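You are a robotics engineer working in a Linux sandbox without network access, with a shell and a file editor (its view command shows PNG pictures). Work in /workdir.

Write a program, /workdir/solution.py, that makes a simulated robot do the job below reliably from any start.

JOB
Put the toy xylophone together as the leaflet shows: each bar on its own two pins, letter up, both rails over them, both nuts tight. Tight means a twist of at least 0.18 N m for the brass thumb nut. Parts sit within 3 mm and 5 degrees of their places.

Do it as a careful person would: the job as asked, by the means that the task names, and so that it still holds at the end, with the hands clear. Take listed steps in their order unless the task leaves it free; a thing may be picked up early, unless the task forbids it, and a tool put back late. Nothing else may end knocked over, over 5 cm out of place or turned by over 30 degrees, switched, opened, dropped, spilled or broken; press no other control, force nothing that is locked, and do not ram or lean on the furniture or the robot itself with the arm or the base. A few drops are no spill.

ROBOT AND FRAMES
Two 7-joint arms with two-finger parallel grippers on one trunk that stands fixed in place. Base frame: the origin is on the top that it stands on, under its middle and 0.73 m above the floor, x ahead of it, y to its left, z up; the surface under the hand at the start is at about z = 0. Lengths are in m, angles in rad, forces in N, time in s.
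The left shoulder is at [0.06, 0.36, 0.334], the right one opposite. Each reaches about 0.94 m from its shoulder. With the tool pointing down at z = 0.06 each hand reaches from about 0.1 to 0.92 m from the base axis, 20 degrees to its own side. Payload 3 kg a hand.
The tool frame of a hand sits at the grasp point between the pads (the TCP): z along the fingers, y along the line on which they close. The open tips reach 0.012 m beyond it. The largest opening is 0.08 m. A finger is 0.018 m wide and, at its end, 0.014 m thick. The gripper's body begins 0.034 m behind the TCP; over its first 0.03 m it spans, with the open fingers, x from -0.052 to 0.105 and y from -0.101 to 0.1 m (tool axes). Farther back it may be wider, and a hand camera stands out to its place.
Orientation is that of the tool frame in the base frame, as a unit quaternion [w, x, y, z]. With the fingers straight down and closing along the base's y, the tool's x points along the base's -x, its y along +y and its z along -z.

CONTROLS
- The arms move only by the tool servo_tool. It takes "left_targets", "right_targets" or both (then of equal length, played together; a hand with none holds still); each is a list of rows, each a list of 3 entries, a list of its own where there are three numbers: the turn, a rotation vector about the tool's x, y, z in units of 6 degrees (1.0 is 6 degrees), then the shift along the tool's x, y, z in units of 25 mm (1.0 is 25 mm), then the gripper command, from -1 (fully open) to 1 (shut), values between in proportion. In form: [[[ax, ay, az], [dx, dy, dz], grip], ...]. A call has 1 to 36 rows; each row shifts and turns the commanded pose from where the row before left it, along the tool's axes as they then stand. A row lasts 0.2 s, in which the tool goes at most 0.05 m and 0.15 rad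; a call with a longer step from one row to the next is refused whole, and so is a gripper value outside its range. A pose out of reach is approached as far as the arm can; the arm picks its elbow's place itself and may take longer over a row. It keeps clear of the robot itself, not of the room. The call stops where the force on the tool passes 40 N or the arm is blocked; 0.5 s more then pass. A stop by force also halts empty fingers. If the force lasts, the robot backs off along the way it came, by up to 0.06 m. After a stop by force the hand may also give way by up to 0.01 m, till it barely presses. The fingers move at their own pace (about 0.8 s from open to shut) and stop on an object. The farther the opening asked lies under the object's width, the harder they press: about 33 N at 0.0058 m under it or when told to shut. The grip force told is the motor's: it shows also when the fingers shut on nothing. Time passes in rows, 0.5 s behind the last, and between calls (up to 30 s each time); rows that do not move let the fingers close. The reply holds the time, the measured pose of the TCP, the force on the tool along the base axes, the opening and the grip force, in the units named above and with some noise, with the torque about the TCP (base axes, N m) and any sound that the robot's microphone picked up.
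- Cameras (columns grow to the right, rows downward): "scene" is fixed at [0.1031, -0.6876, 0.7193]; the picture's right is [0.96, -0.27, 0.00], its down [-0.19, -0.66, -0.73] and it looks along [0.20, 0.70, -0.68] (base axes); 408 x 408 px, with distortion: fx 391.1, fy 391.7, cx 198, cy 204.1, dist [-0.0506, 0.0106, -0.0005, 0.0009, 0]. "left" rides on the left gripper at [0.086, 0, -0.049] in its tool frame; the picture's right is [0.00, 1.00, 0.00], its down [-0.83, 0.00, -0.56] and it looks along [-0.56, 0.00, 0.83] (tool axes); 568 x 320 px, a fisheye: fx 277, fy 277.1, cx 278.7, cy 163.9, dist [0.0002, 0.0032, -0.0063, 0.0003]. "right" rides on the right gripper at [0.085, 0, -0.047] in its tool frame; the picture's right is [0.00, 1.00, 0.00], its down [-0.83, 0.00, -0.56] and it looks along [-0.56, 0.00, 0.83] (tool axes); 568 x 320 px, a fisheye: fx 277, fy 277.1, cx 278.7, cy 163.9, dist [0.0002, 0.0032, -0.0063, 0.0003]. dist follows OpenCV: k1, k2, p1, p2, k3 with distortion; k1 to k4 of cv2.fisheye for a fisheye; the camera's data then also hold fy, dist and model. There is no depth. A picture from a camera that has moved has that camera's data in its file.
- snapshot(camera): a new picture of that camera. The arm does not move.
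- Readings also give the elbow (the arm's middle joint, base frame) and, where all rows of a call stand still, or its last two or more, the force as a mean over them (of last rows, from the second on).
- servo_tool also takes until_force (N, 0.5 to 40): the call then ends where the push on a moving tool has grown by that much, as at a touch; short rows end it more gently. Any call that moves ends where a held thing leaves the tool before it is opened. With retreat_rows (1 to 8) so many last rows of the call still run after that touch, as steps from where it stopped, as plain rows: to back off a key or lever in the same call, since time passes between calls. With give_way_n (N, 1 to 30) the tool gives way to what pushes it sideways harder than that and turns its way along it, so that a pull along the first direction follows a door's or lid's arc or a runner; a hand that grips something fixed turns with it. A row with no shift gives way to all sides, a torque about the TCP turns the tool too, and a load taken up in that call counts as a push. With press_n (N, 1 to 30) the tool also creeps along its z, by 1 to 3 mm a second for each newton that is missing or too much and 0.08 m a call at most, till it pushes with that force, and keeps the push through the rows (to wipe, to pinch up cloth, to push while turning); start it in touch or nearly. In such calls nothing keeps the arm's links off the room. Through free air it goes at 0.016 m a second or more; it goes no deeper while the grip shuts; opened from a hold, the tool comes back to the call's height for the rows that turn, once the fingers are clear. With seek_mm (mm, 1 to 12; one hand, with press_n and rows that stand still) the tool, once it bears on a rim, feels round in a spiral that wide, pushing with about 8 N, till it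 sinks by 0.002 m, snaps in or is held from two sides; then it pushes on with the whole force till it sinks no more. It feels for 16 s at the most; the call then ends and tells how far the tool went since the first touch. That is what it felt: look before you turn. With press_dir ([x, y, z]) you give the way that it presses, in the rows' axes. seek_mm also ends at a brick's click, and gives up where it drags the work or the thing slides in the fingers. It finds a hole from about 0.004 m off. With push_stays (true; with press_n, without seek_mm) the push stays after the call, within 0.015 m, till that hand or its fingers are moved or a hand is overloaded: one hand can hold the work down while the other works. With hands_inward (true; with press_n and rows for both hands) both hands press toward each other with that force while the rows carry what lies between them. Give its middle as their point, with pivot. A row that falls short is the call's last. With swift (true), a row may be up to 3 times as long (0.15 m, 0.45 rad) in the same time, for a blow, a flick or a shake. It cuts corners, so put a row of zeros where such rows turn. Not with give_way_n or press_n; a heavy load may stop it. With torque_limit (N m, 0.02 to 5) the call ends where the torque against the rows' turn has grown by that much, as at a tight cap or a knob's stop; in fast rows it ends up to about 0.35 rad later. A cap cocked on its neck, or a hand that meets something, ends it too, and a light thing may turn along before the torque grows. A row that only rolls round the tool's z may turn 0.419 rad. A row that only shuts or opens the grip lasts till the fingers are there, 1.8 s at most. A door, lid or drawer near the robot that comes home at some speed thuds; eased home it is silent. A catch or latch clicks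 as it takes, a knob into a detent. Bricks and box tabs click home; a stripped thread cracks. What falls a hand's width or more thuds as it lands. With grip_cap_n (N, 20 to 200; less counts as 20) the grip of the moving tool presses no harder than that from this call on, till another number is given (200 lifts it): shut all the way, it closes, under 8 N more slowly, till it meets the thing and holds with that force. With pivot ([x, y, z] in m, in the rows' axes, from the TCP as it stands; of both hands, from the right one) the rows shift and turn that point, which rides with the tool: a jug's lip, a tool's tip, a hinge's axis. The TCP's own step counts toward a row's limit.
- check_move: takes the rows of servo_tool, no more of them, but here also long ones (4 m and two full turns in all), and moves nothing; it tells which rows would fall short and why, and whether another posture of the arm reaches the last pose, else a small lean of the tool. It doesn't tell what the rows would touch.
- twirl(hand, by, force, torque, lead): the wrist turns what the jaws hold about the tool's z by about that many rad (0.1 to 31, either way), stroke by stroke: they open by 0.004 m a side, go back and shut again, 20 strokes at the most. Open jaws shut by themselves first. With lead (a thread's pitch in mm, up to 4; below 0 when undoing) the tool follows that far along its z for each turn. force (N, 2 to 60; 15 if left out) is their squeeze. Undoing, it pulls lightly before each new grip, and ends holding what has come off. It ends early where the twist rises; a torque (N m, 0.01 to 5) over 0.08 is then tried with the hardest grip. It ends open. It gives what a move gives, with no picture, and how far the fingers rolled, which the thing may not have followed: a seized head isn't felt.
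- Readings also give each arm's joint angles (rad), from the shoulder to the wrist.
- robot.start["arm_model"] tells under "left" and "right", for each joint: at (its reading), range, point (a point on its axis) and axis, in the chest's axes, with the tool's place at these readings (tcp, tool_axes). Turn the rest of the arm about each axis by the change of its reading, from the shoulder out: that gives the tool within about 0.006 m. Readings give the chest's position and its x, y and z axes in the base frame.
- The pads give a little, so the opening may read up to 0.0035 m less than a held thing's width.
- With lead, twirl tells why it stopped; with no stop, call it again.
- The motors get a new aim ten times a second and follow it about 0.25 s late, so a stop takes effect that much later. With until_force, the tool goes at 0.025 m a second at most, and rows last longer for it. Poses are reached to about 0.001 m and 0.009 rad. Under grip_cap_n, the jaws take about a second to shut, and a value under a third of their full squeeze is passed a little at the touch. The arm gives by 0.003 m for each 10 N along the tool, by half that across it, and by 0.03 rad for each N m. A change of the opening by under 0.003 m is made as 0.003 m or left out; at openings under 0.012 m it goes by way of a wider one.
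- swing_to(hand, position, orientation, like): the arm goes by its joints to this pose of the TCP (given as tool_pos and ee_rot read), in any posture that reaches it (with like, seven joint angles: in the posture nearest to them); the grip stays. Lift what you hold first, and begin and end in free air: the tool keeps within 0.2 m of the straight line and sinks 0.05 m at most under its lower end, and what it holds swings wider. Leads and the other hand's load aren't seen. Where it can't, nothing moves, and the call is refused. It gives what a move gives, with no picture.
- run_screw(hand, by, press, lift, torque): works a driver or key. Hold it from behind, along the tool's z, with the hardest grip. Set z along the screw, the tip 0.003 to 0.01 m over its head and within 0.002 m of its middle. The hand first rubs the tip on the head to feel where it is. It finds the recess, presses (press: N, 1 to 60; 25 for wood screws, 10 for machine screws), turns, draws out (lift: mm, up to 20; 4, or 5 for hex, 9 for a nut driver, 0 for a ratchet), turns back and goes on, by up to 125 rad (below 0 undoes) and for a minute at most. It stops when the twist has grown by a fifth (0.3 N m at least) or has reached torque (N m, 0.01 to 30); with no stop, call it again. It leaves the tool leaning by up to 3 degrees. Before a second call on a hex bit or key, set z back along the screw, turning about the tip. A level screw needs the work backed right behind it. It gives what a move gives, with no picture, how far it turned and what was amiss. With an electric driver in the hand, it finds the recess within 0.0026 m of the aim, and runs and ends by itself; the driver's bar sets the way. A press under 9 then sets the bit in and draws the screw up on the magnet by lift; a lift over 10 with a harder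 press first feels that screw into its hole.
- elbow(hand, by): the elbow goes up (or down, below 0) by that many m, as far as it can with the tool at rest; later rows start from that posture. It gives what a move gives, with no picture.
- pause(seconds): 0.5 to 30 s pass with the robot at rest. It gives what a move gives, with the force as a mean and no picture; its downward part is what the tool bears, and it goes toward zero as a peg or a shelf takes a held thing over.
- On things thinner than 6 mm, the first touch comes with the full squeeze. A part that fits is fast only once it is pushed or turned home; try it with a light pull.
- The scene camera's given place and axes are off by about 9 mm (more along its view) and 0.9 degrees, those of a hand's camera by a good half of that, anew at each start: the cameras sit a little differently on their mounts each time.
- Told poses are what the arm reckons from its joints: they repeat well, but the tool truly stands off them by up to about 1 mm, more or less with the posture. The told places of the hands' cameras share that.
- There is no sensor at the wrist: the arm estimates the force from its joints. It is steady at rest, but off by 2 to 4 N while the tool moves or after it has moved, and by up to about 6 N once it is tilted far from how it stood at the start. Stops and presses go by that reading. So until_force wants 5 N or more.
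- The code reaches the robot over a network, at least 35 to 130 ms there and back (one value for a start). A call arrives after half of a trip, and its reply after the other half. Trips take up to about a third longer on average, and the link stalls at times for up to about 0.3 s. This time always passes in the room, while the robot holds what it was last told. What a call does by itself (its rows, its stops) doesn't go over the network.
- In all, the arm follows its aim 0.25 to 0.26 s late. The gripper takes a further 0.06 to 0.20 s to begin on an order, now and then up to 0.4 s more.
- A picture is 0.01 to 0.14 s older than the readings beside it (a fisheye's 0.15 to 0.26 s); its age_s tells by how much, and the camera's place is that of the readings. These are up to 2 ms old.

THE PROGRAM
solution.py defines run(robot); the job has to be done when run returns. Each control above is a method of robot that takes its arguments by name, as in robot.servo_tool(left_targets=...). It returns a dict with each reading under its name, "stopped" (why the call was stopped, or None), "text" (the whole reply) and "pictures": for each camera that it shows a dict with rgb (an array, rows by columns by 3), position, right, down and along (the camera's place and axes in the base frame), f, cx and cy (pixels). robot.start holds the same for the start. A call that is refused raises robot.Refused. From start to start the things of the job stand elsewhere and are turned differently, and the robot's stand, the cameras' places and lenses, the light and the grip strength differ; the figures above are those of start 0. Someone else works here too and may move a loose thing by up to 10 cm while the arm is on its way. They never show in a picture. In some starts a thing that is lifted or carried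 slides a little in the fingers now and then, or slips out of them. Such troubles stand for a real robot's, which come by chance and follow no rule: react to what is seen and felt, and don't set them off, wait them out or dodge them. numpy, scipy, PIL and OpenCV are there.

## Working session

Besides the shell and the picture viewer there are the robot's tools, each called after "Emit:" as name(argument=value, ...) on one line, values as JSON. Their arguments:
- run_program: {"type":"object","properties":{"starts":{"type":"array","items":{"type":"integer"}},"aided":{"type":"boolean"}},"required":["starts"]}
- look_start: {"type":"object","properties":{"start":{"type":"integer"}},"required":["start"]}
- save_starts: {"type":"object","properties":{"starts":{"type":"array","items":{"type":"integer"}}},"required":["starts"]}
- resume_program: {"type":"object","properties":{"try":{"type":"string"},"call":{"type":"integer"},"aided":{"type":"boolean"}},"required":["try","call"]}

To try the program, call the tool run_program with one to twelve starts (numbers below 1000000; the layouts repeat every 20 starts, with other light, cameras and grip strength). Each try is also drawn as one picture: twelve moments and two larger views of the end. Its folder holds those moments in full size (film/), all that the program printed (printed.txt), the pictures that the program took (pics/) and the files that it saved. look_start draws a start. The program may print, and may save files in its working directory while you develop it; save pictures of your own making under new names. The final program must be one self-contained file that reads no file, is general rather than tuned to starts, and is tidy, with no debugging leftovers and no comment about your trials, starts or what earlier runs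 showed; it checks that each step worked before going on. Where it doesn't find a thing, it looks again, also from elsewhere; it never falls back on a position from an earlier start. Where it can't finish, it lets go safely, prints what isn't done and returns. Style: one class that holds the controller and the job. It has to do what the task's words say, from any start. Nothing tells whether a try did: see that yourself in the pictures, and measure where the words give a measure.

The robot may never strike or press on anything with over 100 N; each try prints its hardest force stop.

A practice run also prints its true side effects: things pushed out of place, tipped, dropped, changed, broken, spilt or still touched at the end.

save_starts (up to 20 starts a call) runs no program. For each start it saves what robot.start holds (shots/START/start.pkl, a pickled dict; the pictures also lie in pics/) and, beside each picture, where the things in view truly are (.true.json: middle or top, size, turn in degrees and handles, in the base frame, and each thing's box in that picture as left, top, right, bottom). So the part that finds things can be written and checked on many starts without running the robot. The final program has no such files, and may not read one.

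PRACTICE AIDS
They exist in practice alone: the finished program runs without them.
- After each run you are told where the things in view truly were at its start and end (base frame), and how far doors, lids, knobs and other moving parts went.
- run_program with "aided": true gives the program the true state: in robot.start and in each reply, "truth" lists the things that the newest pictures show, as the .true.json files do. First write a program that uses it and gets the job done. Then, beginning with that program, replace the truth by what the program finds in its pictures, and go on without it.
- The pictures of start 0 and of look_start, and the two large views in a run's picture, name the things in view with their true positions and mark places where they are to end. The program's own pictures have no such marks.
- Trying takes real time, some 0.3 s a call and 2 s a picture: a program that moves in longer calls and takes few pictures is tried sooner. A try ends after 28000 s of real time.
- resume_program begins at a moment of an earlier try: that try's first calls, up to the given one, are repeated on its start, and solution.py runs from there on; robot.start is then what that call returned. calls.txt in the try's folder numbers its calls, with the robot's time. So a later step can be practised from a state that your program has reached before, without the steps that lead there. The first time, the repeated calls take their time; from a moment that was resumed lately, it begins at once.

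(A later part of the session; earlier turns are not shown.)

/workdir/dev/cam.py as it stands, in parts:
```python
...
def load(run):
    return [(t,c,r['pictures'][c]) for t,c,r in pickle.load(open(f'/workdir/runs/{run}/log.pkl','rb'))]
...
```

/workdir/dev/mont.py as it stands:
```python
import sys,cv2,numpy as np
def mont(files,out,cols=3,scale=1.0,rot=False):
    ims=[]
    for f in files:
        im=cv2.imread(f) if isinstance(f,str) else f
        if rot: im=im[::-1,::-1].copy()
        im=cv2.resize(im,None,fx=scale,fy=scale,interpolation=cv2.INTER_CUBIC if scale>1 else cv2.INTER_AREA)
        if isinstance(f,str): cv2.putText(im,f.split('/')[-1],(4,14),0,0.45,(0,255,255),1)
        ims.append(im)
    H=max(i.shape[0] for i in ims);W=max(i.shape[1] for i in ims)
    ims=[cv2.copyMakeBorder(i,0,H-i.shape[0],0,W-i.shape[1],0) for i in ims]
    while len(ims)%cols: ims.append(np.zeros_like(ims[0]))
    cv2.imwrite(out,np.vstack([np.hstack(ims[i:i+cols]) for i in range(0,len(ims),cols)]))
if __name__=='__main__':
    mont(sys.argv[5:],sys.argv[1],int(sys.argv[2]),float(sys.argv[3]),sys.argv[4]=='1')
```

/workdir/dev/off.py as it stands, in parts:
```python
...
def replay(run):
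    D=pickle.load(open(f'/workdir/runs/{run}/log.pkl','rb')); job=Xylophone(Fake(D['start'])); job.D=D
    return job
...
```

```bash
cd /workdir/dev; cat src/c_job.py
```

```text
    # ------------------------------------------------------------ finding

    def spot(self, subject, view):
        """Searches the view for the subject and takes its rough pose from there; gives the support."""
        best = Record(support=0.0, merit=0.0, pose=subject.pose)
        for guess in self.search(subject, view):
            subject.pose = guess.pose
            if subject.kind == "nut":
                support = 2 * guess.score
            else:
                support = self.fit(subject, [view], (8, 8, 10, 1, 1, 3), (8, 6, 4, 3, 2))
            if support + 0.5 * guess.score > best.merit:
                best = Record(support=support, merit=support + 0.5 * guess.score, pose=subject.pose)
            if support > 0.75:
                break
        subject.pose = best.pose
        return best.support

    def hand_for(self, place):
        """The hand that is to go there, with the other one out of its way."""
        busy = [hand for hand in SIDES if self.load[hand]]
        hand = busy[0] if busy else "left" if place[1] > 0 else "right"
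        self.park(self.other(hand))
        return hand

    def measure(self, part):
        """Finds from three sides how a part lies, in whatever attitude; False if it isn't about there."""
        spot, views = np.array([*part.pose[:2, 3], 0.025]), []
        hand, height = self.hand_for(spot), 0.14 + 0.7 * part.solids[0].half[0]
        for yaw in (90, 0, -90, 180):
            view = len(views) < 3 and self.look(hand, spot, height, (yaw - 25, yaw + 25), lean=0)
            views += [view] if view else []
        best, enough = Record(support=0.0, pose=part.pose), 0.65 if part.kind == "nut" else 0.5
        for cloud in self.hulls(part, views):
            for guess in [best.pose, *attitudes(part, cloud)]:
                part.pose = guess
                support = self.fit(part, views, (6, 6, 6, 20, 20, 3), (12, 9, 7, 5, 4, 3, 2))
                if support > best.support:
                    best = Record(support=support, pose=part.pose)
            if best.support > 0.75:
                break
        part.pose = best.pose
        if part.kind == "bar":
            self.read_letter(part, views)
        if part.kind == "rail":
            part.pose = min(part.pose, part.pose @ DOWNWARD, key=tilt_of)
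        return best.support > enough

    def locate(self, subject):
        """Looks for the subject where it was last seen and then all over the table."""
        spots = [np.array([x, y, 0.02]) for x, y in LOOKOUTS]
        if subject.pose is not None:
            last = np.array([*subject.pose[:2, 3], 0.02])
            spots = [last] + sorted(spots, key=lambda spot: np.linalg.norm(spot - last))
        for yaws, spot in product(((0, 180), (90, -90)), spots):
            view = self.look(self.hand_for(spot), spot, 0.32, yaws)
            support = self.spot(subject, view) if view else 0
            if support > 0.55 if subject is self.frame else support > 0.2 and self.measure(subject):
                return
        raise Unfinished(f"the {subject.name} is nowhere to be seen")

    def refind(self, part):
        if not self.measure(part):
            self.locate(part)

    def calibrate(self, hand):
        """Finds how the hand's camera sits on its mount, from views of the frame from all round."""
        self.park(self.other(hand))
        for _ in range(3):
            views, frame = [], level(self.frame.pose, 0)
            for yaw, along, lean in ((0, 0.05, 25), (90, -0.05, 8), (180, 0.05, 8), (-90, -0.05, 25)):
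                spot = carry(frame, np.array([along, 0, 0.03]))
                views.append(self.look(hand, spot, 0.19, (yaw - 15, yaw + 15), lean * DEG))
            views, self.frame.pose, self.mount[hand] = [view for view in views if view], frame, np.eye(4)
            if len(views) > 2 and self.fit(self.frame, views, (8, 8, 0.1, 0.03, 0.03, 3),
                                           (18, 15, 12, 10, 7, 5, 4, 3, 3), calibrate=True) > 0.6:
                return
            self.mount[hand] = np.eye(4)
            self.locate(self.frame)
        raise Unfinished(f"the {hand} camera's pictures don't agree with the frame")

    def survey(self, parts):
        """Looks over both sides of the table for the parts; those of one name go one to a side."""
        for side in (1, -1):
            spot = np.array([0.35, side * 0.3, 0.02])
            view, names = self.look(self.hand_for(spot), spot, 0.36, (0, 180)), set()
            for part in parts:
                if view and part.pose is None and part.name not in names:
                    if self.spot(part, view) > 0.6:
                        names.add(part.name)
                    else:
                        part.pose = None

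    def find_leaflet(self):
        spot = np.array([0.44, 0.02, 0.0])
        view = self.look(self.hand_for(spot), spot, 0.33, (0,))
        guesses = self.search(self.leaflet, view) if view else []
        self.leaflet.pose = next((guess.pose for guess in guesses if guess.pose[0, 3] > 0.4), None)

    def follow_frame(self, view):
        """Measures the frame in the view; False if it isn't about where it was."""
        before = self.frame.pose = level(self.frame.pose, 0)
        if self.fit(self.frame, [view], (3, 3, 1, 0.3, 0.3, 1), (12, 8, 5, 3, 3)) > 0.5:
            return True
        self.frame.pose = before
        return False

    def follow(self, part, view, slack=(5, 5, 3, 2, 2, 3)):
        """Measures a part in the view; False if it isn't about where it was."""
        before = part.pose
        if self.fit(part, [view], slack, (16, 12, 8, 5, 3, 3)) > 0.5:
            return True
        part.pose = before
        return False

    def follow_load(self, hand, view):
        """Measures how the hand holds its load, which may have slid or tipped between the fingers."""
        part = self.load[hand]
        for tries, tipped in enumerate((0, 0, 10, -10, 20, -20, 30, -30, 45, -45)):
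            part.pose = view.tool @ pose(turn=Y * tipped * DEG) @ part.in_hand
            if self.follow(part, view, (0.1 if tries and part.kind != "nut" else 5, 1.5, 2, 1, 4, 1)):
                part.in_hand = inverse(view.tool) @ part.pose
                return True
        return False

    # ------------------------------------------------------------ taking and setting down

    def obstruction(self, tool, opening, part):
        """How many points of the hand would meet the table or the toy on the way down to this pose."""
        tips, body = (carry(tool, points) for points in hand_points(opening))
        entries = ray_entries(tool[:3, 3] + 20 * Z, np.vstack([tips, body - 4 * MM * Z]), self.others(part))
        return np.sum(entries.min(0) < 1) + np.sum(tips[:, 2] < 1 * MM) + np.sum(body[:, 2] < 12 * MM)

    def grips(self, part):
        """Ways to take the part as it lies, best first: the tool's pose in its axes and its width there."""
        up, half, tilt = part.pose[2, :3], part.solids[0].half, tilt_of(part.pose)
        if part.kind != "nut":
            quarters = int(np.round(np.arctan2(-up[1], up[2]) / (np.pi / 2)))
            across, high = half[[2, 1]] if quarters % 2 else half[[1, 2]]
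            side = pose(turn=X * quarters * np.pi / 2) @ pose([0.022 * (part.kind == "rail"), 0, high - half[2]])
            ways = [(side @ top_grip(part, along), 2 * across, abs(along) / 0.02)
                    for along in np.linspace(-0.85, 0.85, 13) * half[0]]
        else:
            high_side, head = np.arctan2(up[1], up[0]), pose(3 * MM * Z)
            if abs(up[2]) > 0.96:
                slants = [(side, np.pi * (up[2] < 0), 0) for side in np.arange(0, 180, 45) * DEG]
            else:
                slants = [(high_side + aside, tilt - lean, abs(aside))
                          for lean, aside in product(np.arange(-10, 41, 5) * DEG, np.arange(-24, 25, 12) * DEG)]
            ways = [(pose(turn=Z * side) @ head @ pose(turn=Y * slant) @ inverse(head) @ top_grip(part),
                     2 * half[0], abs(slant) + 0.5 * aside) for side, slant, aside in slants]
            if abs(up[2]) < 0.2:
                by_its_ends = pose(turn=Z * high_side) @ pose(turn=Y * np.pi / 2) @ pose(turn=Z * np.pi / 2)
                ways.append((by_its_ends @ inverse(head) @ top_grip(part), 18 * MM, 2.5))
        grips = [Record(pose=grip @ turn, width=width, dislike=dislike)
                 for grip, width, dislike in ways for turn in (AS_IT_IS, HALF_TURN)]
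        release = raised(self.frame.pose @ part.seat, part.drop)
        for grip in grips:
            blocked = self.obstruction(part.pose @ grip.pose, grip.width + 14 * MM, part)
            grip.dislike += 0.4 * blocked + min(blocked, 4)
            if part.kind == "bar" and up[2] > 0.7:
                grip.dislike += 0.3 * self.obstruction(release @ grip.pose, grip.width + 7 * MM, part)
            grip.dislike += self.chance.uniform(0, part.setbacks)
        return sorted(grips, key=lambda grip: grip.dislike)

    def pick(self, part):
        """Takes a part from above by its sides; gives the hand that holds it, or None."""
        hand, grips = self.hand_for(part.pose[:3, 3]), self.grips(part)
        depth = HOVER - (part.pose @ grips[0].pose)[2, 3]
        index = self.travel(hand, [raised(part.pose @ grip.pose, depth) for grip in grips], depth,
                            [grip.dislike for grip in grips])
        if index is None:
            raise Unfinished(f"the {part.name} is out of reach")
        self.set_jaws(hand, grips[index].width + 14 * MM)
        for gap in (0.035, 0.0):
            view = self.snap(hand)
            if not self.follow(part, view):
                self.rise(hand)
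                return None
            if tilt_of(part.pose) < (8 if part.kind == "nut" else 4) * DEG:
                part.pose = pose(part.pose[:3, 3], Z * yaw_of(part.pose))
            goal = part.pose @ grips[index].pose
            self.slide(hand, raised(goal, gap), **({"step": 0.012} if gap else GENTLY))
            if np.linalg.norm(self.tool(hand)[:3, 3] - raised(goal, gap)[:3, 3]) > 3 * MM:
                self.rise(hand)
                return None
        if part.kind == "bar" and abs(part.pose[2, 2]) > 0.7:
            self.read_letter(part, [view])
        self.load[hand], part.in_hand, part.width = part, inverse(goal) @ part.pose, grips[index].width
        self.set_jaws(hand, 0)
        if self.holds(hand):
            self.rise(hand)
        if self.holds(hand):
            return hand
        self.let_go(hand)
        return None

    def let_go(self, hand):
        part, self.load[hand] = self.load[hand], None
        if part:
            part.pose = self.tool(hand) @ part.in_hand
            self.set_jaws(hand, part.width + 7 * MM)
        self.rise(hand)

    def clearings(self, hand, part):
        """Level poses on the barest patches of the mat near the frame with room for the part, best first."""
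        room = [solid("box", "mat", [0, 0, 0], [2 * part.solids[0].half[0] / MM + 30, 70, 0])]
        spot = np.array([0.33, SIDES[hand] * 0.06, 0.0])
        view, found = self.look(hand, spot, 0.3, (0, 180)), []
        points, shown = self.map_of(thing("mat", "mat", room, {"mat"}, 0), view or self.snap(hand))
        for yaw in np.arange(0, 180, 30) * DEG:
            bare = cv2.filter2D(shown, -1, footprint(room, yaw).clip(0), borderType=cv2.BORDER_CONSTANT)
            bare = ndimage.gaussian_filter(bare, 6) + bare - 0.5 * np.linalg.norm(points - spot, axis=-1)
            for _ in range(3):
                at = np.unravel_index(bare.argmax(), bare.shape)
                found.append(Record(score=bare[at], pose=pose(points[at], Z * yaw)))
                bare[np.linalg.norm(points - points[at], axis=-1) < 0.05] = -1
        return [place.pose for place in sorted(found, key=lambda place: -place.score)]

    def set_down(self, hand):
        """Sets the load on a bare patch of the mat, as near to upright as the hand can turn it there."""
        part, ways = self.load[hand], []
        if not self.holds(hand):
            self.let_go(hand)
            return
        lean = np.cross(part.in_hand[:3, 2], -Z)
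        lean = unit(lean) * np.arccos(np.clip(-part.in_hand[2, 2], -1, 1))
        for (rank, place), turn, share in product(enumerate(self.clearings(hand, part)), (AS_IT_IS, HALF_TURN),
                                                  np.linspace(1, 0, int(np.linalg.norm(lean) / (3 * DEG)) + 1)):
            lying = turn @ DOWNWARD @ pose(turn=share * lean) @ pose(turn=turn_of(part.in_hand))
            goal = raised(place @ lying, -lowest_point(placed(part.solids[:2], lying))) @ inverse(part.in_hand)
            blocked = self.obstruction(goal, part.width + 8 * MM, part)
            ways.append(Record(goal=goal, dislike=0.03 * rank + 3 * (1 - share) * np.linalg.norm(lean) + blocked))
        ways = sorted(ways, key=lambda way: way.dislike)[:8]
        depth = HOVER - ways[0].goal[2, 3]
        index = self.travel(hand, [raised(way.goal, depth) for way in ways], depth, [way.dislike for way in ways])
        if index is not None and self.holds(hand) and self.slide(hand, raised(ways[index].goal, 0.015), step=0.012):
            self.slide(hand, raised(ways[index].goal, -1 * MM), step=0.002, until_force=6)
        elif self.holds(hand):
            self.slide(hand, raised(self.tool(hand), TIP - self.tool(hand)[2, 3]), **GENTLY)
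        self.let_go(hand)

    def turn_over(self, giver):
        """Passes the upside-down load to the other hand, which takes it by its top; gives the holder."""
        part, taker = self.load[giver], self.other(giver)
        offer = pose([0.34, 0, 0.2], X * SIDES[giver] * np.pi / 2) @ pose(turn=Z * SIDES[giver] * np.pi / 2)
        if self.travel(giver, [offer]) is None or not self.follow_load(giver, self.snap(giver)):
            return giver
        if part.kind == "nut":
            quarter = yaw_of(inverse(part.in_hand)) + np.pi / 2
            grips = [pose(turn=Z * quarter) @ top_grip(part)]
        else:
            held_at = inverse(part.in_hand)[0, 3]
            grips = [top_grip(part, held_at - np.copysign(0.026, held_at))]
        goals = [part.pose @ grips[0] @ turn for turn in (AS_IT_IS, HALF_TURN)]
        self.set_jaws(taker, part.width + 14 * MM)
        back = pose(-0.14 * Z)
        index = self.travel(taker, [goal @ back for goal in goals])
        if index is None or not self.holds(giver):
            return giver
        goal = goals[index]
        if self.slide(taker, goal @ pose(-0.03 * Z)) and self.slide(taker, goal, **GENTLY):
            self.set_jaws(taker, 0)
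            if -5 * MM < self.now[taker + "_opening"] - part.width < 3 * MM:
                self.load[giver], self.load[taker], part.in_hand = None, part, inverse(goal) @ part.pose
                giver, taker = taker, giver
        self.set_jaws(taker, part.width + 14 * MM)
        self.slide(taker, self.tool(taker) @ back)
        self.park(taker)
        return giver
```

```bash
cd /workdir/dev; cat src/d_job.py; cat src/e_run.py
```

```text
    # ------------------------------------------------------------ putting together

    @staticmethod
    def held_squarely(part, within=12 * DEG):
        """Whether the part can go on its pins as it is held."""
        return tilt_of(DOWNWARD @ part.in_hand) < within and abs(part.in_hand[0, 3]) < 0.06

    def line_up(self, hand, part):
        """Brings the load just over its pins; gives the tool's pose that would seat it, or None."""
        turns = {"bar": (0,), "rail": (0, 180), "nut": range(0, 360, 60)}[part.kind]
        seats = [part.seat @ pose(turn=Z * turn * DEG) for turn in turns]
        goals = [level(self.frame.pose, 0) @ seat @ inverse(part.in_hand) for seat in seats]
        depth = HOVER - goals[0][2, 3]
        index = self.travel(hand, [raised(goal, depth) for goal in goals], depth)
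        if index is None:
            return None
        for gap in (15 * MM, 6 * MM, 2.5 * MM):
            view = self.snap(hand)
            if not self.holds(hand):
                return None
            if self.follow_load(hand, view) and not self.held_squarely(part):
                return None
            if not self.follow_frame(view):
                self.locate(self.frame)
                return None
            goal = self.frame.pose @ seats[index] @ inverse(part.in_hand)
            if not self.slide(hand, raised(goal, part.entry + gap), **GENTLY):
                return None
        return goal

    def thread_on(self, hand, part, seated):
        """Lowers the load over its pins, and feels for a nut's stud; True if it has gone on."""
        self.slide(hand, raised(seated, part.drop), step=0.002, until_force=7)
        low_enough = seated[2, 3] + part.drop + 3 * MM
        if part.kind == "nut" and self.tool(hand)[2, 3] > low_enough and self.holds(hand):
            self.call("servo_tool", **{hand + "_targets": [[[0, 0, 0], [0, 0, 0], 1.0]] * 5}, press_n=6, seek_mm=2)
        return self.tool(hand)[2, 3] < low_enough

    def place(self, hand, part):
        """Leaves the load on its pins; False if it is lost on the way or has to be set down instead."""
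        for _ in range(4):
            seated = self.line_up(hand, part)
            gone_on = seated is not None and self.thread_on(hand, part, seated)
            if gone_on or not self.holds(hand):
                self.let_go(hand)
                return gone_on
            if not self.held_squarely(part):
                break
        self.set_down(hand)
        return False

    def is_seated(self, part, above=0.0):
        """Whether the part was last seen in its place on the frame, or up to so much above it."""
        off = inverse(self.frame.pose @ part.seat) @ part.pose
        askew = tilt_of(off) / 2 if part.kind == "nut" else min(angle_of(off), angle_of(off @ HALF_TURN))
        return np.abs(off[:3, 3] - Z * np.clip(off[2, 3], 0, above)).max() < 2.5 * MM and askew < 4 * DEG

    def check_seat(self, part, view):
        """Finds where a part is that should be on its pins in this view."""
        if not self.follow_frame(view):
            self.locate(self.frame)
        last, part.pose = part.pose, self.frame.pose @ part.seat
        if not (self.follow(part, view) and self.is_seated(part, part.drop * part.loose)):
            part.pose = last
            self.refind(part)

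    def stroke(self, hand, nut, angle, **feel):
        """Grips a nut on its stud afresh and turns it; False if the fingers don't find it there.

        The hand bears down on it, so that the frame can't turn along. The squeeze is so light that
        the fingers slip round a tight nut and spare its thread.
        """
        self.set_jaws(hand, nut.width + 12 * MM)
        lacking = angle + 0.6 - self.room_to_roll(hand)
        if lacking > 0:
            self.roll(hand, -lacking, 0.4)
        grip = pose((self.frame.pose @ nut.seat)[:3, 3], Z * (yaw_of(self.tool(hand)) + np.pi)) @ top_grip(nut)
        if not self.slide(hand, grip, **GENTLY):
            return False
        self.set_jaws(hand, 0, squeeze=20)
        if abs(self.now[hand + "_opening"] - nut.width) > 2 * MM:
            return False
        self.slide(hand, raised(self.tool(hand), -2.5 * MM))
        before = self.tool(hand)
        self.roll(hand, angle, min(0.2, angle / 10), **feel)
        nut.turned += (yaw_of(before) - yaw_of(self.tool(hand)) + 0.5) % (2 * np.pi) - 0.5
        return True

    def tighten(self, nut):
        """Screws a nut down its whole thread and on, till two strokes running end on their twist."""
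        seat, firm = level(self.frame.pose, 0) @ nut.seat, 0
        hand, depth = self.hand_for(seat[:3, 3]), HOVER - (seat @ top_grip(nut))[2, 3]
        goals = [raised(seat @ pose(turn=Z * turn * DEG) @ top_grip(nut), depth) for turn in (0, 90, 180, 270)]
        if self.travel(hand, goals, depth) is None:
            raise Unfinished(f"the {nut.name} is out of reach on its stud")
        for _ in range(24 * self.follow_frame(self.snap(hand))):
            free = THREAD - nut.turned
            feel = {"torque_limit": TIGHT} if free < -0.8 else {}
            if firm == 2 or not self.stroke(hand, nut, np.clip(free - 0.4, 0.7, 4.2), **feel):
                break
            firm = firm + 1 if "torque" in (self.now["stopped"] or "") else 0
        nut.loose, nut.pose = firm < 2, self.frame.pose @ nut.seat
        self.set_jaws(hand, nut.width + 12 * MM)
        self.rise(hand)
        self.check_seat(nut, self.snap(hand))

    def mark(self, part, done):
        """Parts that are done count as pieces of the frame."""
        part.done, bare = done, make_frame()
        if done:
            part.on_frame = level(inverse(self.frame.pose) @ part.pose, part.seat[2, 3])
        self.frame.solids, self.frame.looks = bare.solids, bare.looks
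        for piece in (piece for piece in self.parts if piece.done):
            self.frame.solids += placed([s for s in piece.solids if s.kind != "mouth"], piece.on_frame, trust=0.25)
            self.frame.looks |= piece.looks

    def put_on(self, part):
        """Brings a part to its place, however it lies, and makes it fast if it is a nut."""
        if part.pose is None:
            self.locate(part)
        elif part.loose:
            self.refind(part)
        for _ in range(14):
            if self.is_seated(part) and not part.loose:
                self.mark(part, True)
                return
            if part.kind == "nut" and self.is_seated(part, part.drop):
                self.tighten(part)
                continue
            hand, part.loose, part.turned = self.pick(part), part.kind == "nut", 0.0
            if hand is None:
                part.setbacks += 1
            elif not self.held_squarely(part, (4 if part.kind == "nut" else 12) * DEG):
                self.set_down(self.turn_over(hand) if part.in_hand[2, 2] > 0.96 else hand)
            elif self.place(hand, part):
                self.check_seat(part, self.snap(hand))
                continue
            self.refind(part)
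        raise Unfinished(f"the {part.name} can't be brought to its place")

    def inspect(self, parts):
        """Looks the frame over and puts back any of these parts that has left its place."""
        view = None
        for part in parts:
            middle = carry(self.frame.pose, 0.04 * Z)
            view = view or self.look(self.hand_for(middle), middle, 0.17, np.arange(90, 360, 180)
                                     + yaw_of(self.frame.pose) / DEG)
            if view is None:
                raise Unfinished("the frame is out of the hands' sight")
            self.mark(part, False)
            part.pose = self.frame.pose @ part.on_frame
            self.check_seat(part, view)
            view = view if self.is_seated(part) else None
            self.put_on(part)

    def assemble(self):
        self.locate(self.frame)
        for hand in SIDES:
            self.calibrate(hand)
        self.find_leaflet()
        for parts in (self.bars, self.rails, self.nuts):
            self.survey(parts)
            for part in parts:
                self.put_on(part)
            self.inspect(parts)

    def clear_hands(self):
        for hand in SIDES:
            self.set_down(hand)
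        for hand in SIDES:
            self.set_jaws(hand, 0.04)
            self.park(hand)


def run(robot):
    job = Xylophone(robot)
    try:
        job.assemble()
        print("The xylophone is put together.")
    except (Unfinished, robot.Refused) as trouble:
        print(f"Stopped: {trouble}. Not done: {', '.join(part.name for part in job.parts if not part.done)}.")
    job.clear_hands()
```

```bash
cd /workdir/dev; cat mk.sh; cat m6.py; cat m9.py; cat wrap.py; cat ed.py; cat off.py; cat t18.py; cat sum.sh; ls ../runs | tail -30
```

```text
#!/bin/bash
# usage: mk.sh main_file   (dev build)
cd /workdir/dev; cat src/[a-d]_*.py wrap.py $1 > ../solution.py; python3 -m py_compile ../solution.py
def main(job):
    try: job.assemble()
    except (Unfinished, job.robot.Refused) as e: print('STOPPED',e); log('UNFINISHED',e)
    job.clear_hands()
RESUME='027_start12'
def main(job):
    hand='left'; S=[s for s in job.D['swings'] if 435<s[0]<443]; S.pop(3)
    def rep(tag):
        job.snap(hand); t=job.tool(hand)
        r=min((x for x in job.robot.truth if 'rail' in x['name']),key=lambda x:np.linalg.norm(np.array(x['centre'])-t[:3,3]))
        f=[x['centre'] for x in job.robot.truth if 'frame' in x['name']]
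        print(tag,(t[:3,3]*1000).round(),'pitch',round(np.degrees(np.arcsin(t[2,0])),1),'roll',round(np.degrees(np.arcsin(t[2,1])),1),r['centre'],r['tilt'],r['foot_top_z'],f,job.now[hand+'_opening'],job.now[hand+'_wrist_force'])
    rep('start')
    for n,h,q0,q,q1,l,room in S:
        for k in (1,2,3):
            ok=job.swing(hand,q0+(q1-q0)*k/3,0); rep(f'{n}.{k} {int(ok)}')


# ---- dev harness
import pickle as _pk, functools as _ft, traceback as _tb, time as _tm
np.set_printoptions(precision=1,suppress=True,linewidth=220)
_out=None
def log(*a):
    global _out
    if _out is None: _out=open('out.txt','w')
    print(*a,file=_out,flush=True)
def _p(T): return None if T is None else f'{T[:3,3]*1000} r{turn_of(T)/DEG}'
class _Tap:
    def __init__(s,r): s._r=r; s.seen={}; s.handled=set(); s.moves=[]
    def __getattr__(s,k): return getattr(s._r,k)
    def snapshot(s,**a):
        r=s._r.snapshot(**a)
        t=r.get('truth'); t=t.get('things',t) if isinstance(t,dict) else t
        s.truth=t
        for x in t or []:
            if 'centre' not in x: continue
            n=x['name']; c=np.array(x['centre']); old=s.seen.setdefault(n,[]); twin=2 if ('rail' in n or 'thumb' in n) else 1
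            d=[np.linalg.norm(c-o[0]) for o in old]; k=int(np.argmin(d)) if d else None
            if k is None or d[k]>0.12 and len(old)<twin: old.append((c,x.get('yaw',0))); continue
            dy=(x.get('yaw',0)-old[k][1]+90)%180-90
            if (d[k]>0.0035 or abs(dy)>2.5 and 'nut' not in n) and not any(h.split()[0] in n for h in s.handled) and not ('bar' in n and abs(c[2]-0.036)<0.002): log('      MOVED',n,old[k],c.round(3).tolist(),x.get('yaw'),x.get('tilt')); s.moves.append(n.split()[-1]+f' {d[k]*1000:.0f}mm {dy:.0f}deg')
            old[k]=(c,x.get('yaw',0))
        s.handled={p.name for p in s.job.load.values() if p}
        if t: log('      TRUTH',[(x['name'].split()[-1],x['centre'],x['tilt'],x['yaw']) for x in t if 'nut' in x['name'] or 'frame' in x['name']])
        return r
class Dev(Xylophone):
    def __init__(s,robot):
        super().__init__(_Tap(robot)); s.robot.job=s; s.swings=[]; s.views=[]; s.fits=[]; s.n=0; s.depth=0; s.truth={}
    def call(s,control,**a):
        s.n+=1; s.robot.handled|={p.name for p in s.load.values() if p}
        try: ok=super().call(control,**a)
        except Exception as e: control=='swing_to' or log('  '*s.depth,'REFUSED',control,str(e)[:200]); raise
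        if not ok: log('  '*s.depth,'STOP',control,s.now['stopped'][:110])
        for k in list(s.now):
            if not k.startswith(('left_','right_','chest','pictures','text','arm_model','truth','time','head pan','left joints','right joints','stops so far')) and k!='stopped' and k.startswith('stopped in'): s.now.pop(k)
            elif not k.startswith(('left_','right_','chest','pictures','text','arm_model','truth','time','head pan','left joints','right joints','stops so far')) and k!='stopped': log('  '*s.depth,'NOTE',k,s.now.pop(k))
        return ok
    def snap(s,hand,aim=None):
        v=super().snap(hand,aim); s.n+=1; v.id=len(s.views); v.n=s.n; v.opening=s.now[hand+'_opening']; v.q=s.posture(hand); s.views.append(v); return v
    def fit(s,subject,views,slack,reaches,calibrate=False):
        before=subject.pose; part=s.load[views[0].hand]
        rec=dict(name=subject.name,before=before,views=[v.id for v in views],slack=slack,reaches=reaches,mount=dict(s.mount),frame=s.frame.pose,solids=list(s.frame.solids),load=part and (part.name,part.in_hand))
        a=super().fit(subject,views,slack,reaches,calibrate); rec.update(after=subject.pose,support=a); s.fits.append(rec)
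        if calibrate or a>0.55 or reaches[0]>8: log('  '*s.depth,f'fit#{len(s.fits)-1} v{views[0].id}',subject.name,f'{a:.2f}',_p(subject.pose),'d',_p(inverse(before)@subject.pose), ('mount '+_p(s.mount[views[0].hand])) if calibrate else '')
        return a
    def slide(s,hand,goal,step=0.02,**feel):
        ok=super().slide(hand,goal,step,**feel); t=s.tool(hand)
        log('  '*s.depth,'slide',ok,goal[:3,3]*1000,'err',(t[:3,3]-goal[:3,3])*1000,np.round(turn_of(t@inverse(goal))/DEG,2).tolist(),'F',s.now[hand+'_wrist_force'],'op',s.now[hand+'_opening'],'q',s.posture(hand))
        return ok
    def travel(s,hand,goals,depth=0.0,dislike=None):
        n=s.n; t=_tm.process_time(); i=super().travel(hand,goals,depth,dislike)
        log('  '*s.depth,'travel',hand,i,s.tool(hand)[:3,3]*1000,'q',s.posture(hand),'risk',s.risk(hand,s.posture(hand)[None])[0],'calls',s.n-n,f'cpu {_tm.process_time()-t:.1f}')
        return i
    def swing(s,hand,q,splits=2):
        q0=s.posture(hand); path=np.linspace(q0,q,21); T,P,A=forward(s.arms[hand],path); tl=np.degrees(np.arccos(np.clip(-T[:,2,2],-1,1))); line=np.linspace(T[0,:3,3],T[-1,:3,3],21)
        ok=super().swing(hand,q,splits); err=np.abs(s.posture(hand)-q).max()
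        if ok and np.abs(s.posture(hand)-q0).max()>0:
            room=s.gaps(hand,np.linspace(q0,s.posture(hand),21),CLEAR)[0]; s.swings.append((s.n,hand,q0,q,s.posture(hand),s.load[hand] and s.load[hand].name,room))
            if np.any((room.min(1)<[-0.004,-0.01,0.012,0.005,0])&(room.min(1)<room[:,[0,-1]].min(1)-0.003)): log('  '*s.depth,'NEAR',hand,room.min(1)*1000,s.load[hand] and s.load[hand].name)
        if not ok or err>0.25 or getattr(s,'verbose',0):
            if splits==2: log('  '*s.depth,'swing',int(ok),f'tilt {tl[0]:.0f} {tl.max():.0f} {tl[-1]:.0f} rot {np.linalg.norm(turn_of(inverse(T[0])@T[-1]))/DEG:.0f} z {T[0,2,3]:.2f} {T[:,2,3].min():.2f} {T[-1,2,3]:.2f} dev {np.linalg.norm(T[:,:3,3]-line,axis=1).max():.2f}',q0,q-q0,T[-1,:3,3]*1000,f'err {err:.2f}')
        return ok
    def roll(s,hand,angle,step,**feel):
        y=yaw_of(s.tool(hand)); ok=super().roll(hand,angle,step,**feel)
        if angle>0: log('  '*s.depth,'ROLL',angle,feel,f'went {((y-yaw_of(s.tool(hand)))/DEG+20)%360-20:.0f}',s.tool(hand)[:3,3]*1000,'F',s.now[hand+'_wrist_force'],'grip',s.now[hand+'_grasp_force'],'q',s.posture(hand))
        return ok
    def save(s):
        _pk.dump(dict(swings=s.swings,leaflet=s.leaflet.pose,views=s.views,fits=s.fits,start=s.robot.start,mount=s.mount),open('log.pkl','wb'))
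def _traced(name):
    f=getattr(Xylophone,name)
    def g(s,*a,**k):
        log('  '*s.depth+f'>{name}',*[getattr(x,'name',x if isinstance(x,str) else '') for x in a],f't={s.now["time"]} n={s.n}'); s.depth+=1
        try: r=f(s,*a,**k)
        finally: s.depth-=1
        if r is None or isinstance(r,(bool,str,np.bool_)): log('  '*s.depth+f'<{name}',r)
        return r
    setattr(Dev,name,g)
for _n in 'locate calibrate survey pick place line_up check_seat put_on measure set_down tighten turn_over inspect'.split():
    if hasattr(Xylophone,_n): _traced(_n)
def run(robot):
    job=resumed(robot,RESUME) if 'RESUME' in globals() else Dev(robot)
    try: main(job)
    except Exception: log(_tb.format_exc()); print(_tb.format_exc()[-150:])
    finally: job.save()
    print('done:',[p.name.split()[0] for p in job.bars+job.rails+job.nuts if p.done],'t',job.now['time'],'calls',job.n,'pics',len(job.views),'cpu',round(_tm.process_time()),job.robot.moves[:8])
import glob as _glob
def resumed(robot,run):
    if isinstance(run,dict): run=run[min(run,key=lambda t:abs(t-robot.start['time']))]
    D=_pk.load(open(_glob.glob(f'/workdir/runs/{run}*/log.pkl')[0],'rb'))
    st={**D['start'],**{k:v for k,v in robot.start.items() if k!='pictures'}}
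    class W:
        start=D['start']; Refused=robot.Refused
        def __getattr__(s,k): return getattr(robot,k)
    job=Dev(W()); job.now=st; job.mount=D['mount']; job.D=D
    return job

def restore(job):
    """frame pose and pieces as of the last fit before the resumed moment"""
    vs=job.D['views']; fs=[f for f in job.D['fits'] if f['name']=='frame' and vs[f['views'][0]].lens.get('t',None) is None and vs[f['views'][0]].n<=job.resume_n]
    f=fs[-1]; job.frame.pose=f['after']; job.frame.solids=f['solids']; job.frame.looks=job.frame.looks|{s.stuff for s in f['solids'] if s.trust<1}
    job.leaflet.pose=pose([0.49,0.01,0])
A,B,C,D,E=['/workdir/dev/src/'+n for n in ('a_head.py','b_job.py','c_job.py','d_job.py','e_run.py')]
def sub(f,a,b):
    s=open(f).read(); assert s.count(a)==1,(f,a,s.count(a)); open(f,'w').write(s.replace(a,b))
def method(f,name,text):
    """replace a whole method"""
    import re
    s=open(f).read(); a=s.index(f'    def {name}('); m=re.search(r'\n\n(    (def |@|# ---)|\n|$)',s[a:]); b=a+m.start()+1 if m else len(s)
    open(f,'w').write(s[:a]+text.lstrip('\n')+s[b:])
import sys,pickle,time,glob; sys.path.insert(0,'/workdir/dev')
import numpy as np
src=''.join(open(f).read() for f in sorted(glob.glob('/workdir/dev/src/[a-d]_*.py')))
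exec(compile(src,'sol','exec'))
from mont import mont
np.set_printoptions(precision=2,suppress=True,linewidth=200)
class Fake:
    Refused=RuntimeError
    def __init__(s,start): s.start=start
def old_views(job,L):
    V=[]
    for tag,c,r in L[1:]:
        job.now.update(r['state']); lens=r['pictures'][c]
        V.append(Record(tag=tag,hand=c,lens=lens,told=job.told_camera(lens),tool=job.tool(c),fingers=placed(finger_solids(0.08),job.tool(c))))
    return V
def draw(job,view,subjects,scale=2,reach=2):
    im=cv2.resize(view.lens['rgb'][...,::-1],None,fx=scale,fy=scale,interpolation=cv2.INTER_CUBIC)
    for s in subjects:
        e=job.edges(s,view,reach)
        if e:
            for u,k,o in zip(e.spots,e.strength,e.offsets):
                cv2.circle(im,tuple(((u+.5)*scale-.5).round().astype(int)),1 if scale>1.6 else 0,(0,255,0) if k>0 and abs(o)<1.2 else (0,0,255),-1)
    return im
def replay(run):
    D=pickle.load(open(f'/workdir/runs/{run}/log.pkl','rb')); job=Xylophone(Fake(D['start'])); job.D=D
    return job
def named(job,name): return [p for p in [job.frame,job.leaflet]+job.bars+job.rails+job.nuts if p.name==name][0]
def setup(job,k,after=True):
    f=job.D['fits'][k]; job.mount=dict(f['mount']); job.frame.pose=f['frame']
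    job.frame.solids=make_frame().solids+[s for s in f['solids'] if s.trust<1]
    V=[job.D['views'][i] for i in f['views']]; job.load={h:None for h in SIDES}
    for v in V: v.fingers=placed(finger_solids(v.opening),v.tool)
    if f['load']: p=named(job,f['load'][0]); p.in_hand=f['load'][1]; job.load[V[0].hand]=p
    s=named(job,f['name']); s.pose=f['after' if after else 'before']
    return s,V,f
def show(run,groups,scale=1.5,cols=2,out='/tmp/a.png'):
    job=replay(run); ims=[]
    for g in groups:
        im=None
        for k in np.atleast_1d(g):
            s,V,f=setup(job,k); v=V[0]
            if im is None: im=cv2.resize(v.lens['rgb'][...,::-1],None,fx=scale,fy=scale,interpolation=cv2.INTER_CUBIC); y=16
            e=job.edges(s,v,2)
            if e:
                for u,kk,o in zip(e.spots,e.strength,e.offsets): cv2.circle(im,tuple(((u+.5)*scale-.5).round().astype(int)),1,(0,255,0) if kk>0 and abs(o)<1.5 else (0,0,255),-1)
            cv2.putText(im,f"#{k} {s.name} {f['support']:.2f}",(4,y),0,0.5,(0,255,255),1); y+=16
        ims.append(im)
    mont(ims,out,cols,1)
from off import *
import json,sys
def yawp(t,kind):
    return pose(t['centre'],Z*(t['yaw']+(0 if kind=='rail' else 90))*DEG)
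for st in map(int,sys.argv[1:]):
    S=pickle.load(open(f'/workdir/shots/{st}/start.pkl','rb')); job=Xylophone(Fake(S)); T={}
    for f in glob.glob(f'/workdir/shots/{st}/pics/*.true.json'):
        for t in json.load(open(f))['things']:
            if 'size' in t: T[t['name']+('L' if t['centre'][1]>0.1 else 'R')*('rail' in t['name'] or 'nut' in t['name'])]=t
    l=T['xylophone leaflet']; job.leaflet.pose=pose([*l['centre'][:2],0],Z*(l['yaw']+90)*DEG)@pose(-0.097*X)
    f=T['xylophone frame']; job.frame.pose=pose([*f['centre'][:2],0],Z*f['yaw']*DEG)
    for h in SIDES: job.now[h+'_joint angles']=REST
    if st==int(sys.argv[1]): print('rest',job.gaps('left',REST[None],CLEAR)[0].T*1000,forward(job.arms['left'],REST[None])[0][0,:3,3])
    for hand,key,rail in (('left','keeper railL',job.rails[0]),('right','keeper railR',job.rails[1])):
        if key not in T: continue
        t0=time.time(); rail.pose=yawp(T[key],'rail'); print(T[key]['centre'],T[key]['yaw'],end=' '); grips=job.grips(rail); depth=HOVER-(rail.pose@grips[0].pose)[2,3]
        c=job.choices(hand,[raised(rail.pose@g.pose,depth) for g in grips],depth,[g.dislike for g in grips])[0]
        job.now[hand+'_joint angles']=c.posture; rail.in_hand=inverse(grips[c.index].pose); job.load[hand]=rail
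        goals=[job.frame.pose@rail.seat@pose(turn=Z*t*DEG)@inverse(rail.in_hand) for t in (0,180)]; depth=HOVER-goals[0][2,3]
        for tries in range(7):
            e=job.choices(hand,[raised(g,depth) for g in goals],depth,[0,0])[:3*tries+1][-1]; r=job.route(hand,e.posture,min(tries,2))
            if r is not None: break
        if r is None: print(st,hand,'NO ROUTE')
        else:
            P=np.vstack([c.posture,r]); qs=np.vstack([np.linspace(a,b,20) for a,b in zip(P,P[1:])]); room,own,(TT,_,_)=job.gaps(hand,qs,CLEAR)
            print(st,hand,'tries',tries,'legs',len(r),c.posture.round(1),e.posture.round(1),'room',(room.min(1)*1000).round(),'own',(own.min(1)*1000).round(),'tilt',round(np.degrees(np.arccos(-TT[:,2,2].max()))),'z',TT[:,2,3].max().round(2),f'{time.time()-t0:.0f}s')
        job.load[hand]=None; job.now[hand+'_joint angles']=REST; rail.pose=None
#!/bin/bash
# compact outline of a run
grep -n "^>put_on\|^>inspect\|>pick\|<pick\|<place\|>set_down\|>turn_over\|<measure\|>locate\|STOP\|UNFIN\|REFUSED\|travel [a-z]* None\|>tighten\|Error\|NOTE\|MOVED\|NEAR" /workdir/runs/$1/out.txt | grep -v "NOTE head\|joints allow\|stops so far\|torque grew" | cut -c1-${2:-130}
019_start8
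020_start11
020_start15
020_start5
020_start8
021_start5
022_start11
023_start11
024_start11
025_start0
025_start1
025_start2
025_start3
025_start4
025_start6
025_start7
025_start8
026_start1
026_start10
026_start12
026_start9
027_start1
027_start12
027_start13
027_start14
027_start16
027_start17
027_start18
027_start19
028_start12
```

```bash
cd /workdir/dev; ls ../shots/1 ../shots/1/pics; python3 - <<'E'
import json,glob
for st in (1,12):
    T={}
    for f in glob.glob(f'/workdir/shots/{st}/pics/*.true.json'):
        for t in json.load(open(f))['things']:
            if 'centre' in t: T[(t['name'],tuple(t['centre']))]=t
    for k,t in T.items(): print(st,k,t.get('size'),t.get('yaw'),t.get('tilt'))
E
python3 - <<'E'
import sys; sys.path.insert(0,'/workdir/dev')
from off import *
job=replay('027_start12'); V=job.D['views']; print(len(V))
ims=[cv2.putText(V[i].lens['rgb'][...,::-1].copy(),str(i),(5,20),0,0.7,(0,255,255),2) for i in (56,57,58,59,60,61,67,68,69)]
mont(ims,'/tmp/a.png',3,1)
E
```

```text
../shots/1:
pics
start.pkl

../shots/1/pics:
000_left.json
000_left.png
000_left.true.json
000_right.json
000_right.png
000_right.true.json
000_scene.json
000_scene.png
000_scene.true.json
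1 ('xylophone frame', (0.264, 0.009, 0.035)) [0.313, 0.16, 0.069] -88.0 0
1 ('blue tone bar', (0.242, 0.225, 0.021)) [0.024, 0.115, 0.009] -90.0 0
1 ('red tone bar', (0.242, 0.275, 0.021)) [0.024, 0.151, 0.009] -90.0 0
1 ('pink tone bar', (0.242, 0.325, 0.021)) [0.024, 0.101, 0.009] -90.0 0
1 ('yellow tone bar', (0.242, 0.375, 0.021)) [0.024, 0.137, 0.009] -90.0 0
1 ('keeper rail', (0.3, 0.425, 0.021)) [0.31, 0.016, 0.009] 0.0 0
1 ('green tone bar', (0.229, -0.195, 0.021)) [0.024, 0.13, 0.009] -89.0 0
1 ('purple tone bar', (0.23, -0.245, 0.021)) [0.024, 0.108, 0.009] -89.0 0
1 ('orange tone bar', (0.231, -0.295, 0.021)) [0.024, 0.144, 0.009] -89.0 0
1 ('teal tone bar', (0.232, -0.345, 0.021)) [0.024, 0.122, 0.009] -89.0 0
1 ('keeper rail', (0.291, -0.393, 0.021)) [0.31, 0.016, 0.009] 1.0 0
1 ('brass thumb nut', (0.405, 0.32, 0.017)) [0.026, 0.026, 0.018] 151.0 0
1 ('brass thumb nut', (0.348, -0.301, 0.017)) [0.026, 0.026, 0.018] 15.0 0
1 ('xylophone leaflet', (0.573, -0.001, 0.133)) [0.42, 0.193, 0.265] -91.0 0
1 ('pale parts board', (0.284, -0.294, 0.01)) [0.25, 0.29, 0.019] -89.0 0
12 ('xylophone frame', (0.26, -0.039, 0.035)) [0.313, 0.16, 0.069] -89.0 0
12 ('blue tone bar', (0.242, 0.16, 0.021)) [0.024, 0.115, 0.009] -90.0 0
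12 ('red tone bar', (0.242, 0.21, 0.021)) [0.024, 0.151, 0.009] -90.0 0
12 ('pink tone bar', (0.242, 0.26, 0.021)) [0.024, 0.101, 0.009] -90.0 0
12 ('yellow tone bar', (0.242, 0.31, 0.021)) [0.024, 0.137, 0.009] -90.0 0
12 ('keeper rail', (0.299, 0.36, 0.021)) [0.31, 0.016, 0.009] 0.0 0
12 ('green tone bar', (0.234, -0.248, 0.021)) [0.024, 0.13, 0.009] -93.0 0
12 ('purple tone bar', (0.231, -0.298, 0.021)) [0.024, 0.108, 0.009] -93.0 0
12 ('orange tone bar', (0.228, -0.348, 0.021)) [0.024, 0.144, 0.009] -93.0 0
12 ('teal tone bar', (0.225, -0.397, 0.021)) [0.024, 0.122, 0.009] -93.0 0
12 ('keeper rail', (0.279, -0.451, 0.021)) [0.31, 0.016, 0.009] -3.0 0
12 ('brass thumb nut', (0.431, 0.303, 0.017)) [0.026, 0.026, 0.018] 146.0 0
12 ('brass thumb nut', (0.373, -0.25, 0.017)) [0.026, 0.026, 0.018] -151.0 0
12 ('xylophone leaflet', (0.556, -0.038, 0.133)) [0.42, 0.193, 0.265] -89.0 0
12 ('pale parts board', (0.28, -0.351, 0.01)) [0.25, 0.29, 0.019] -93.0 0
135
```

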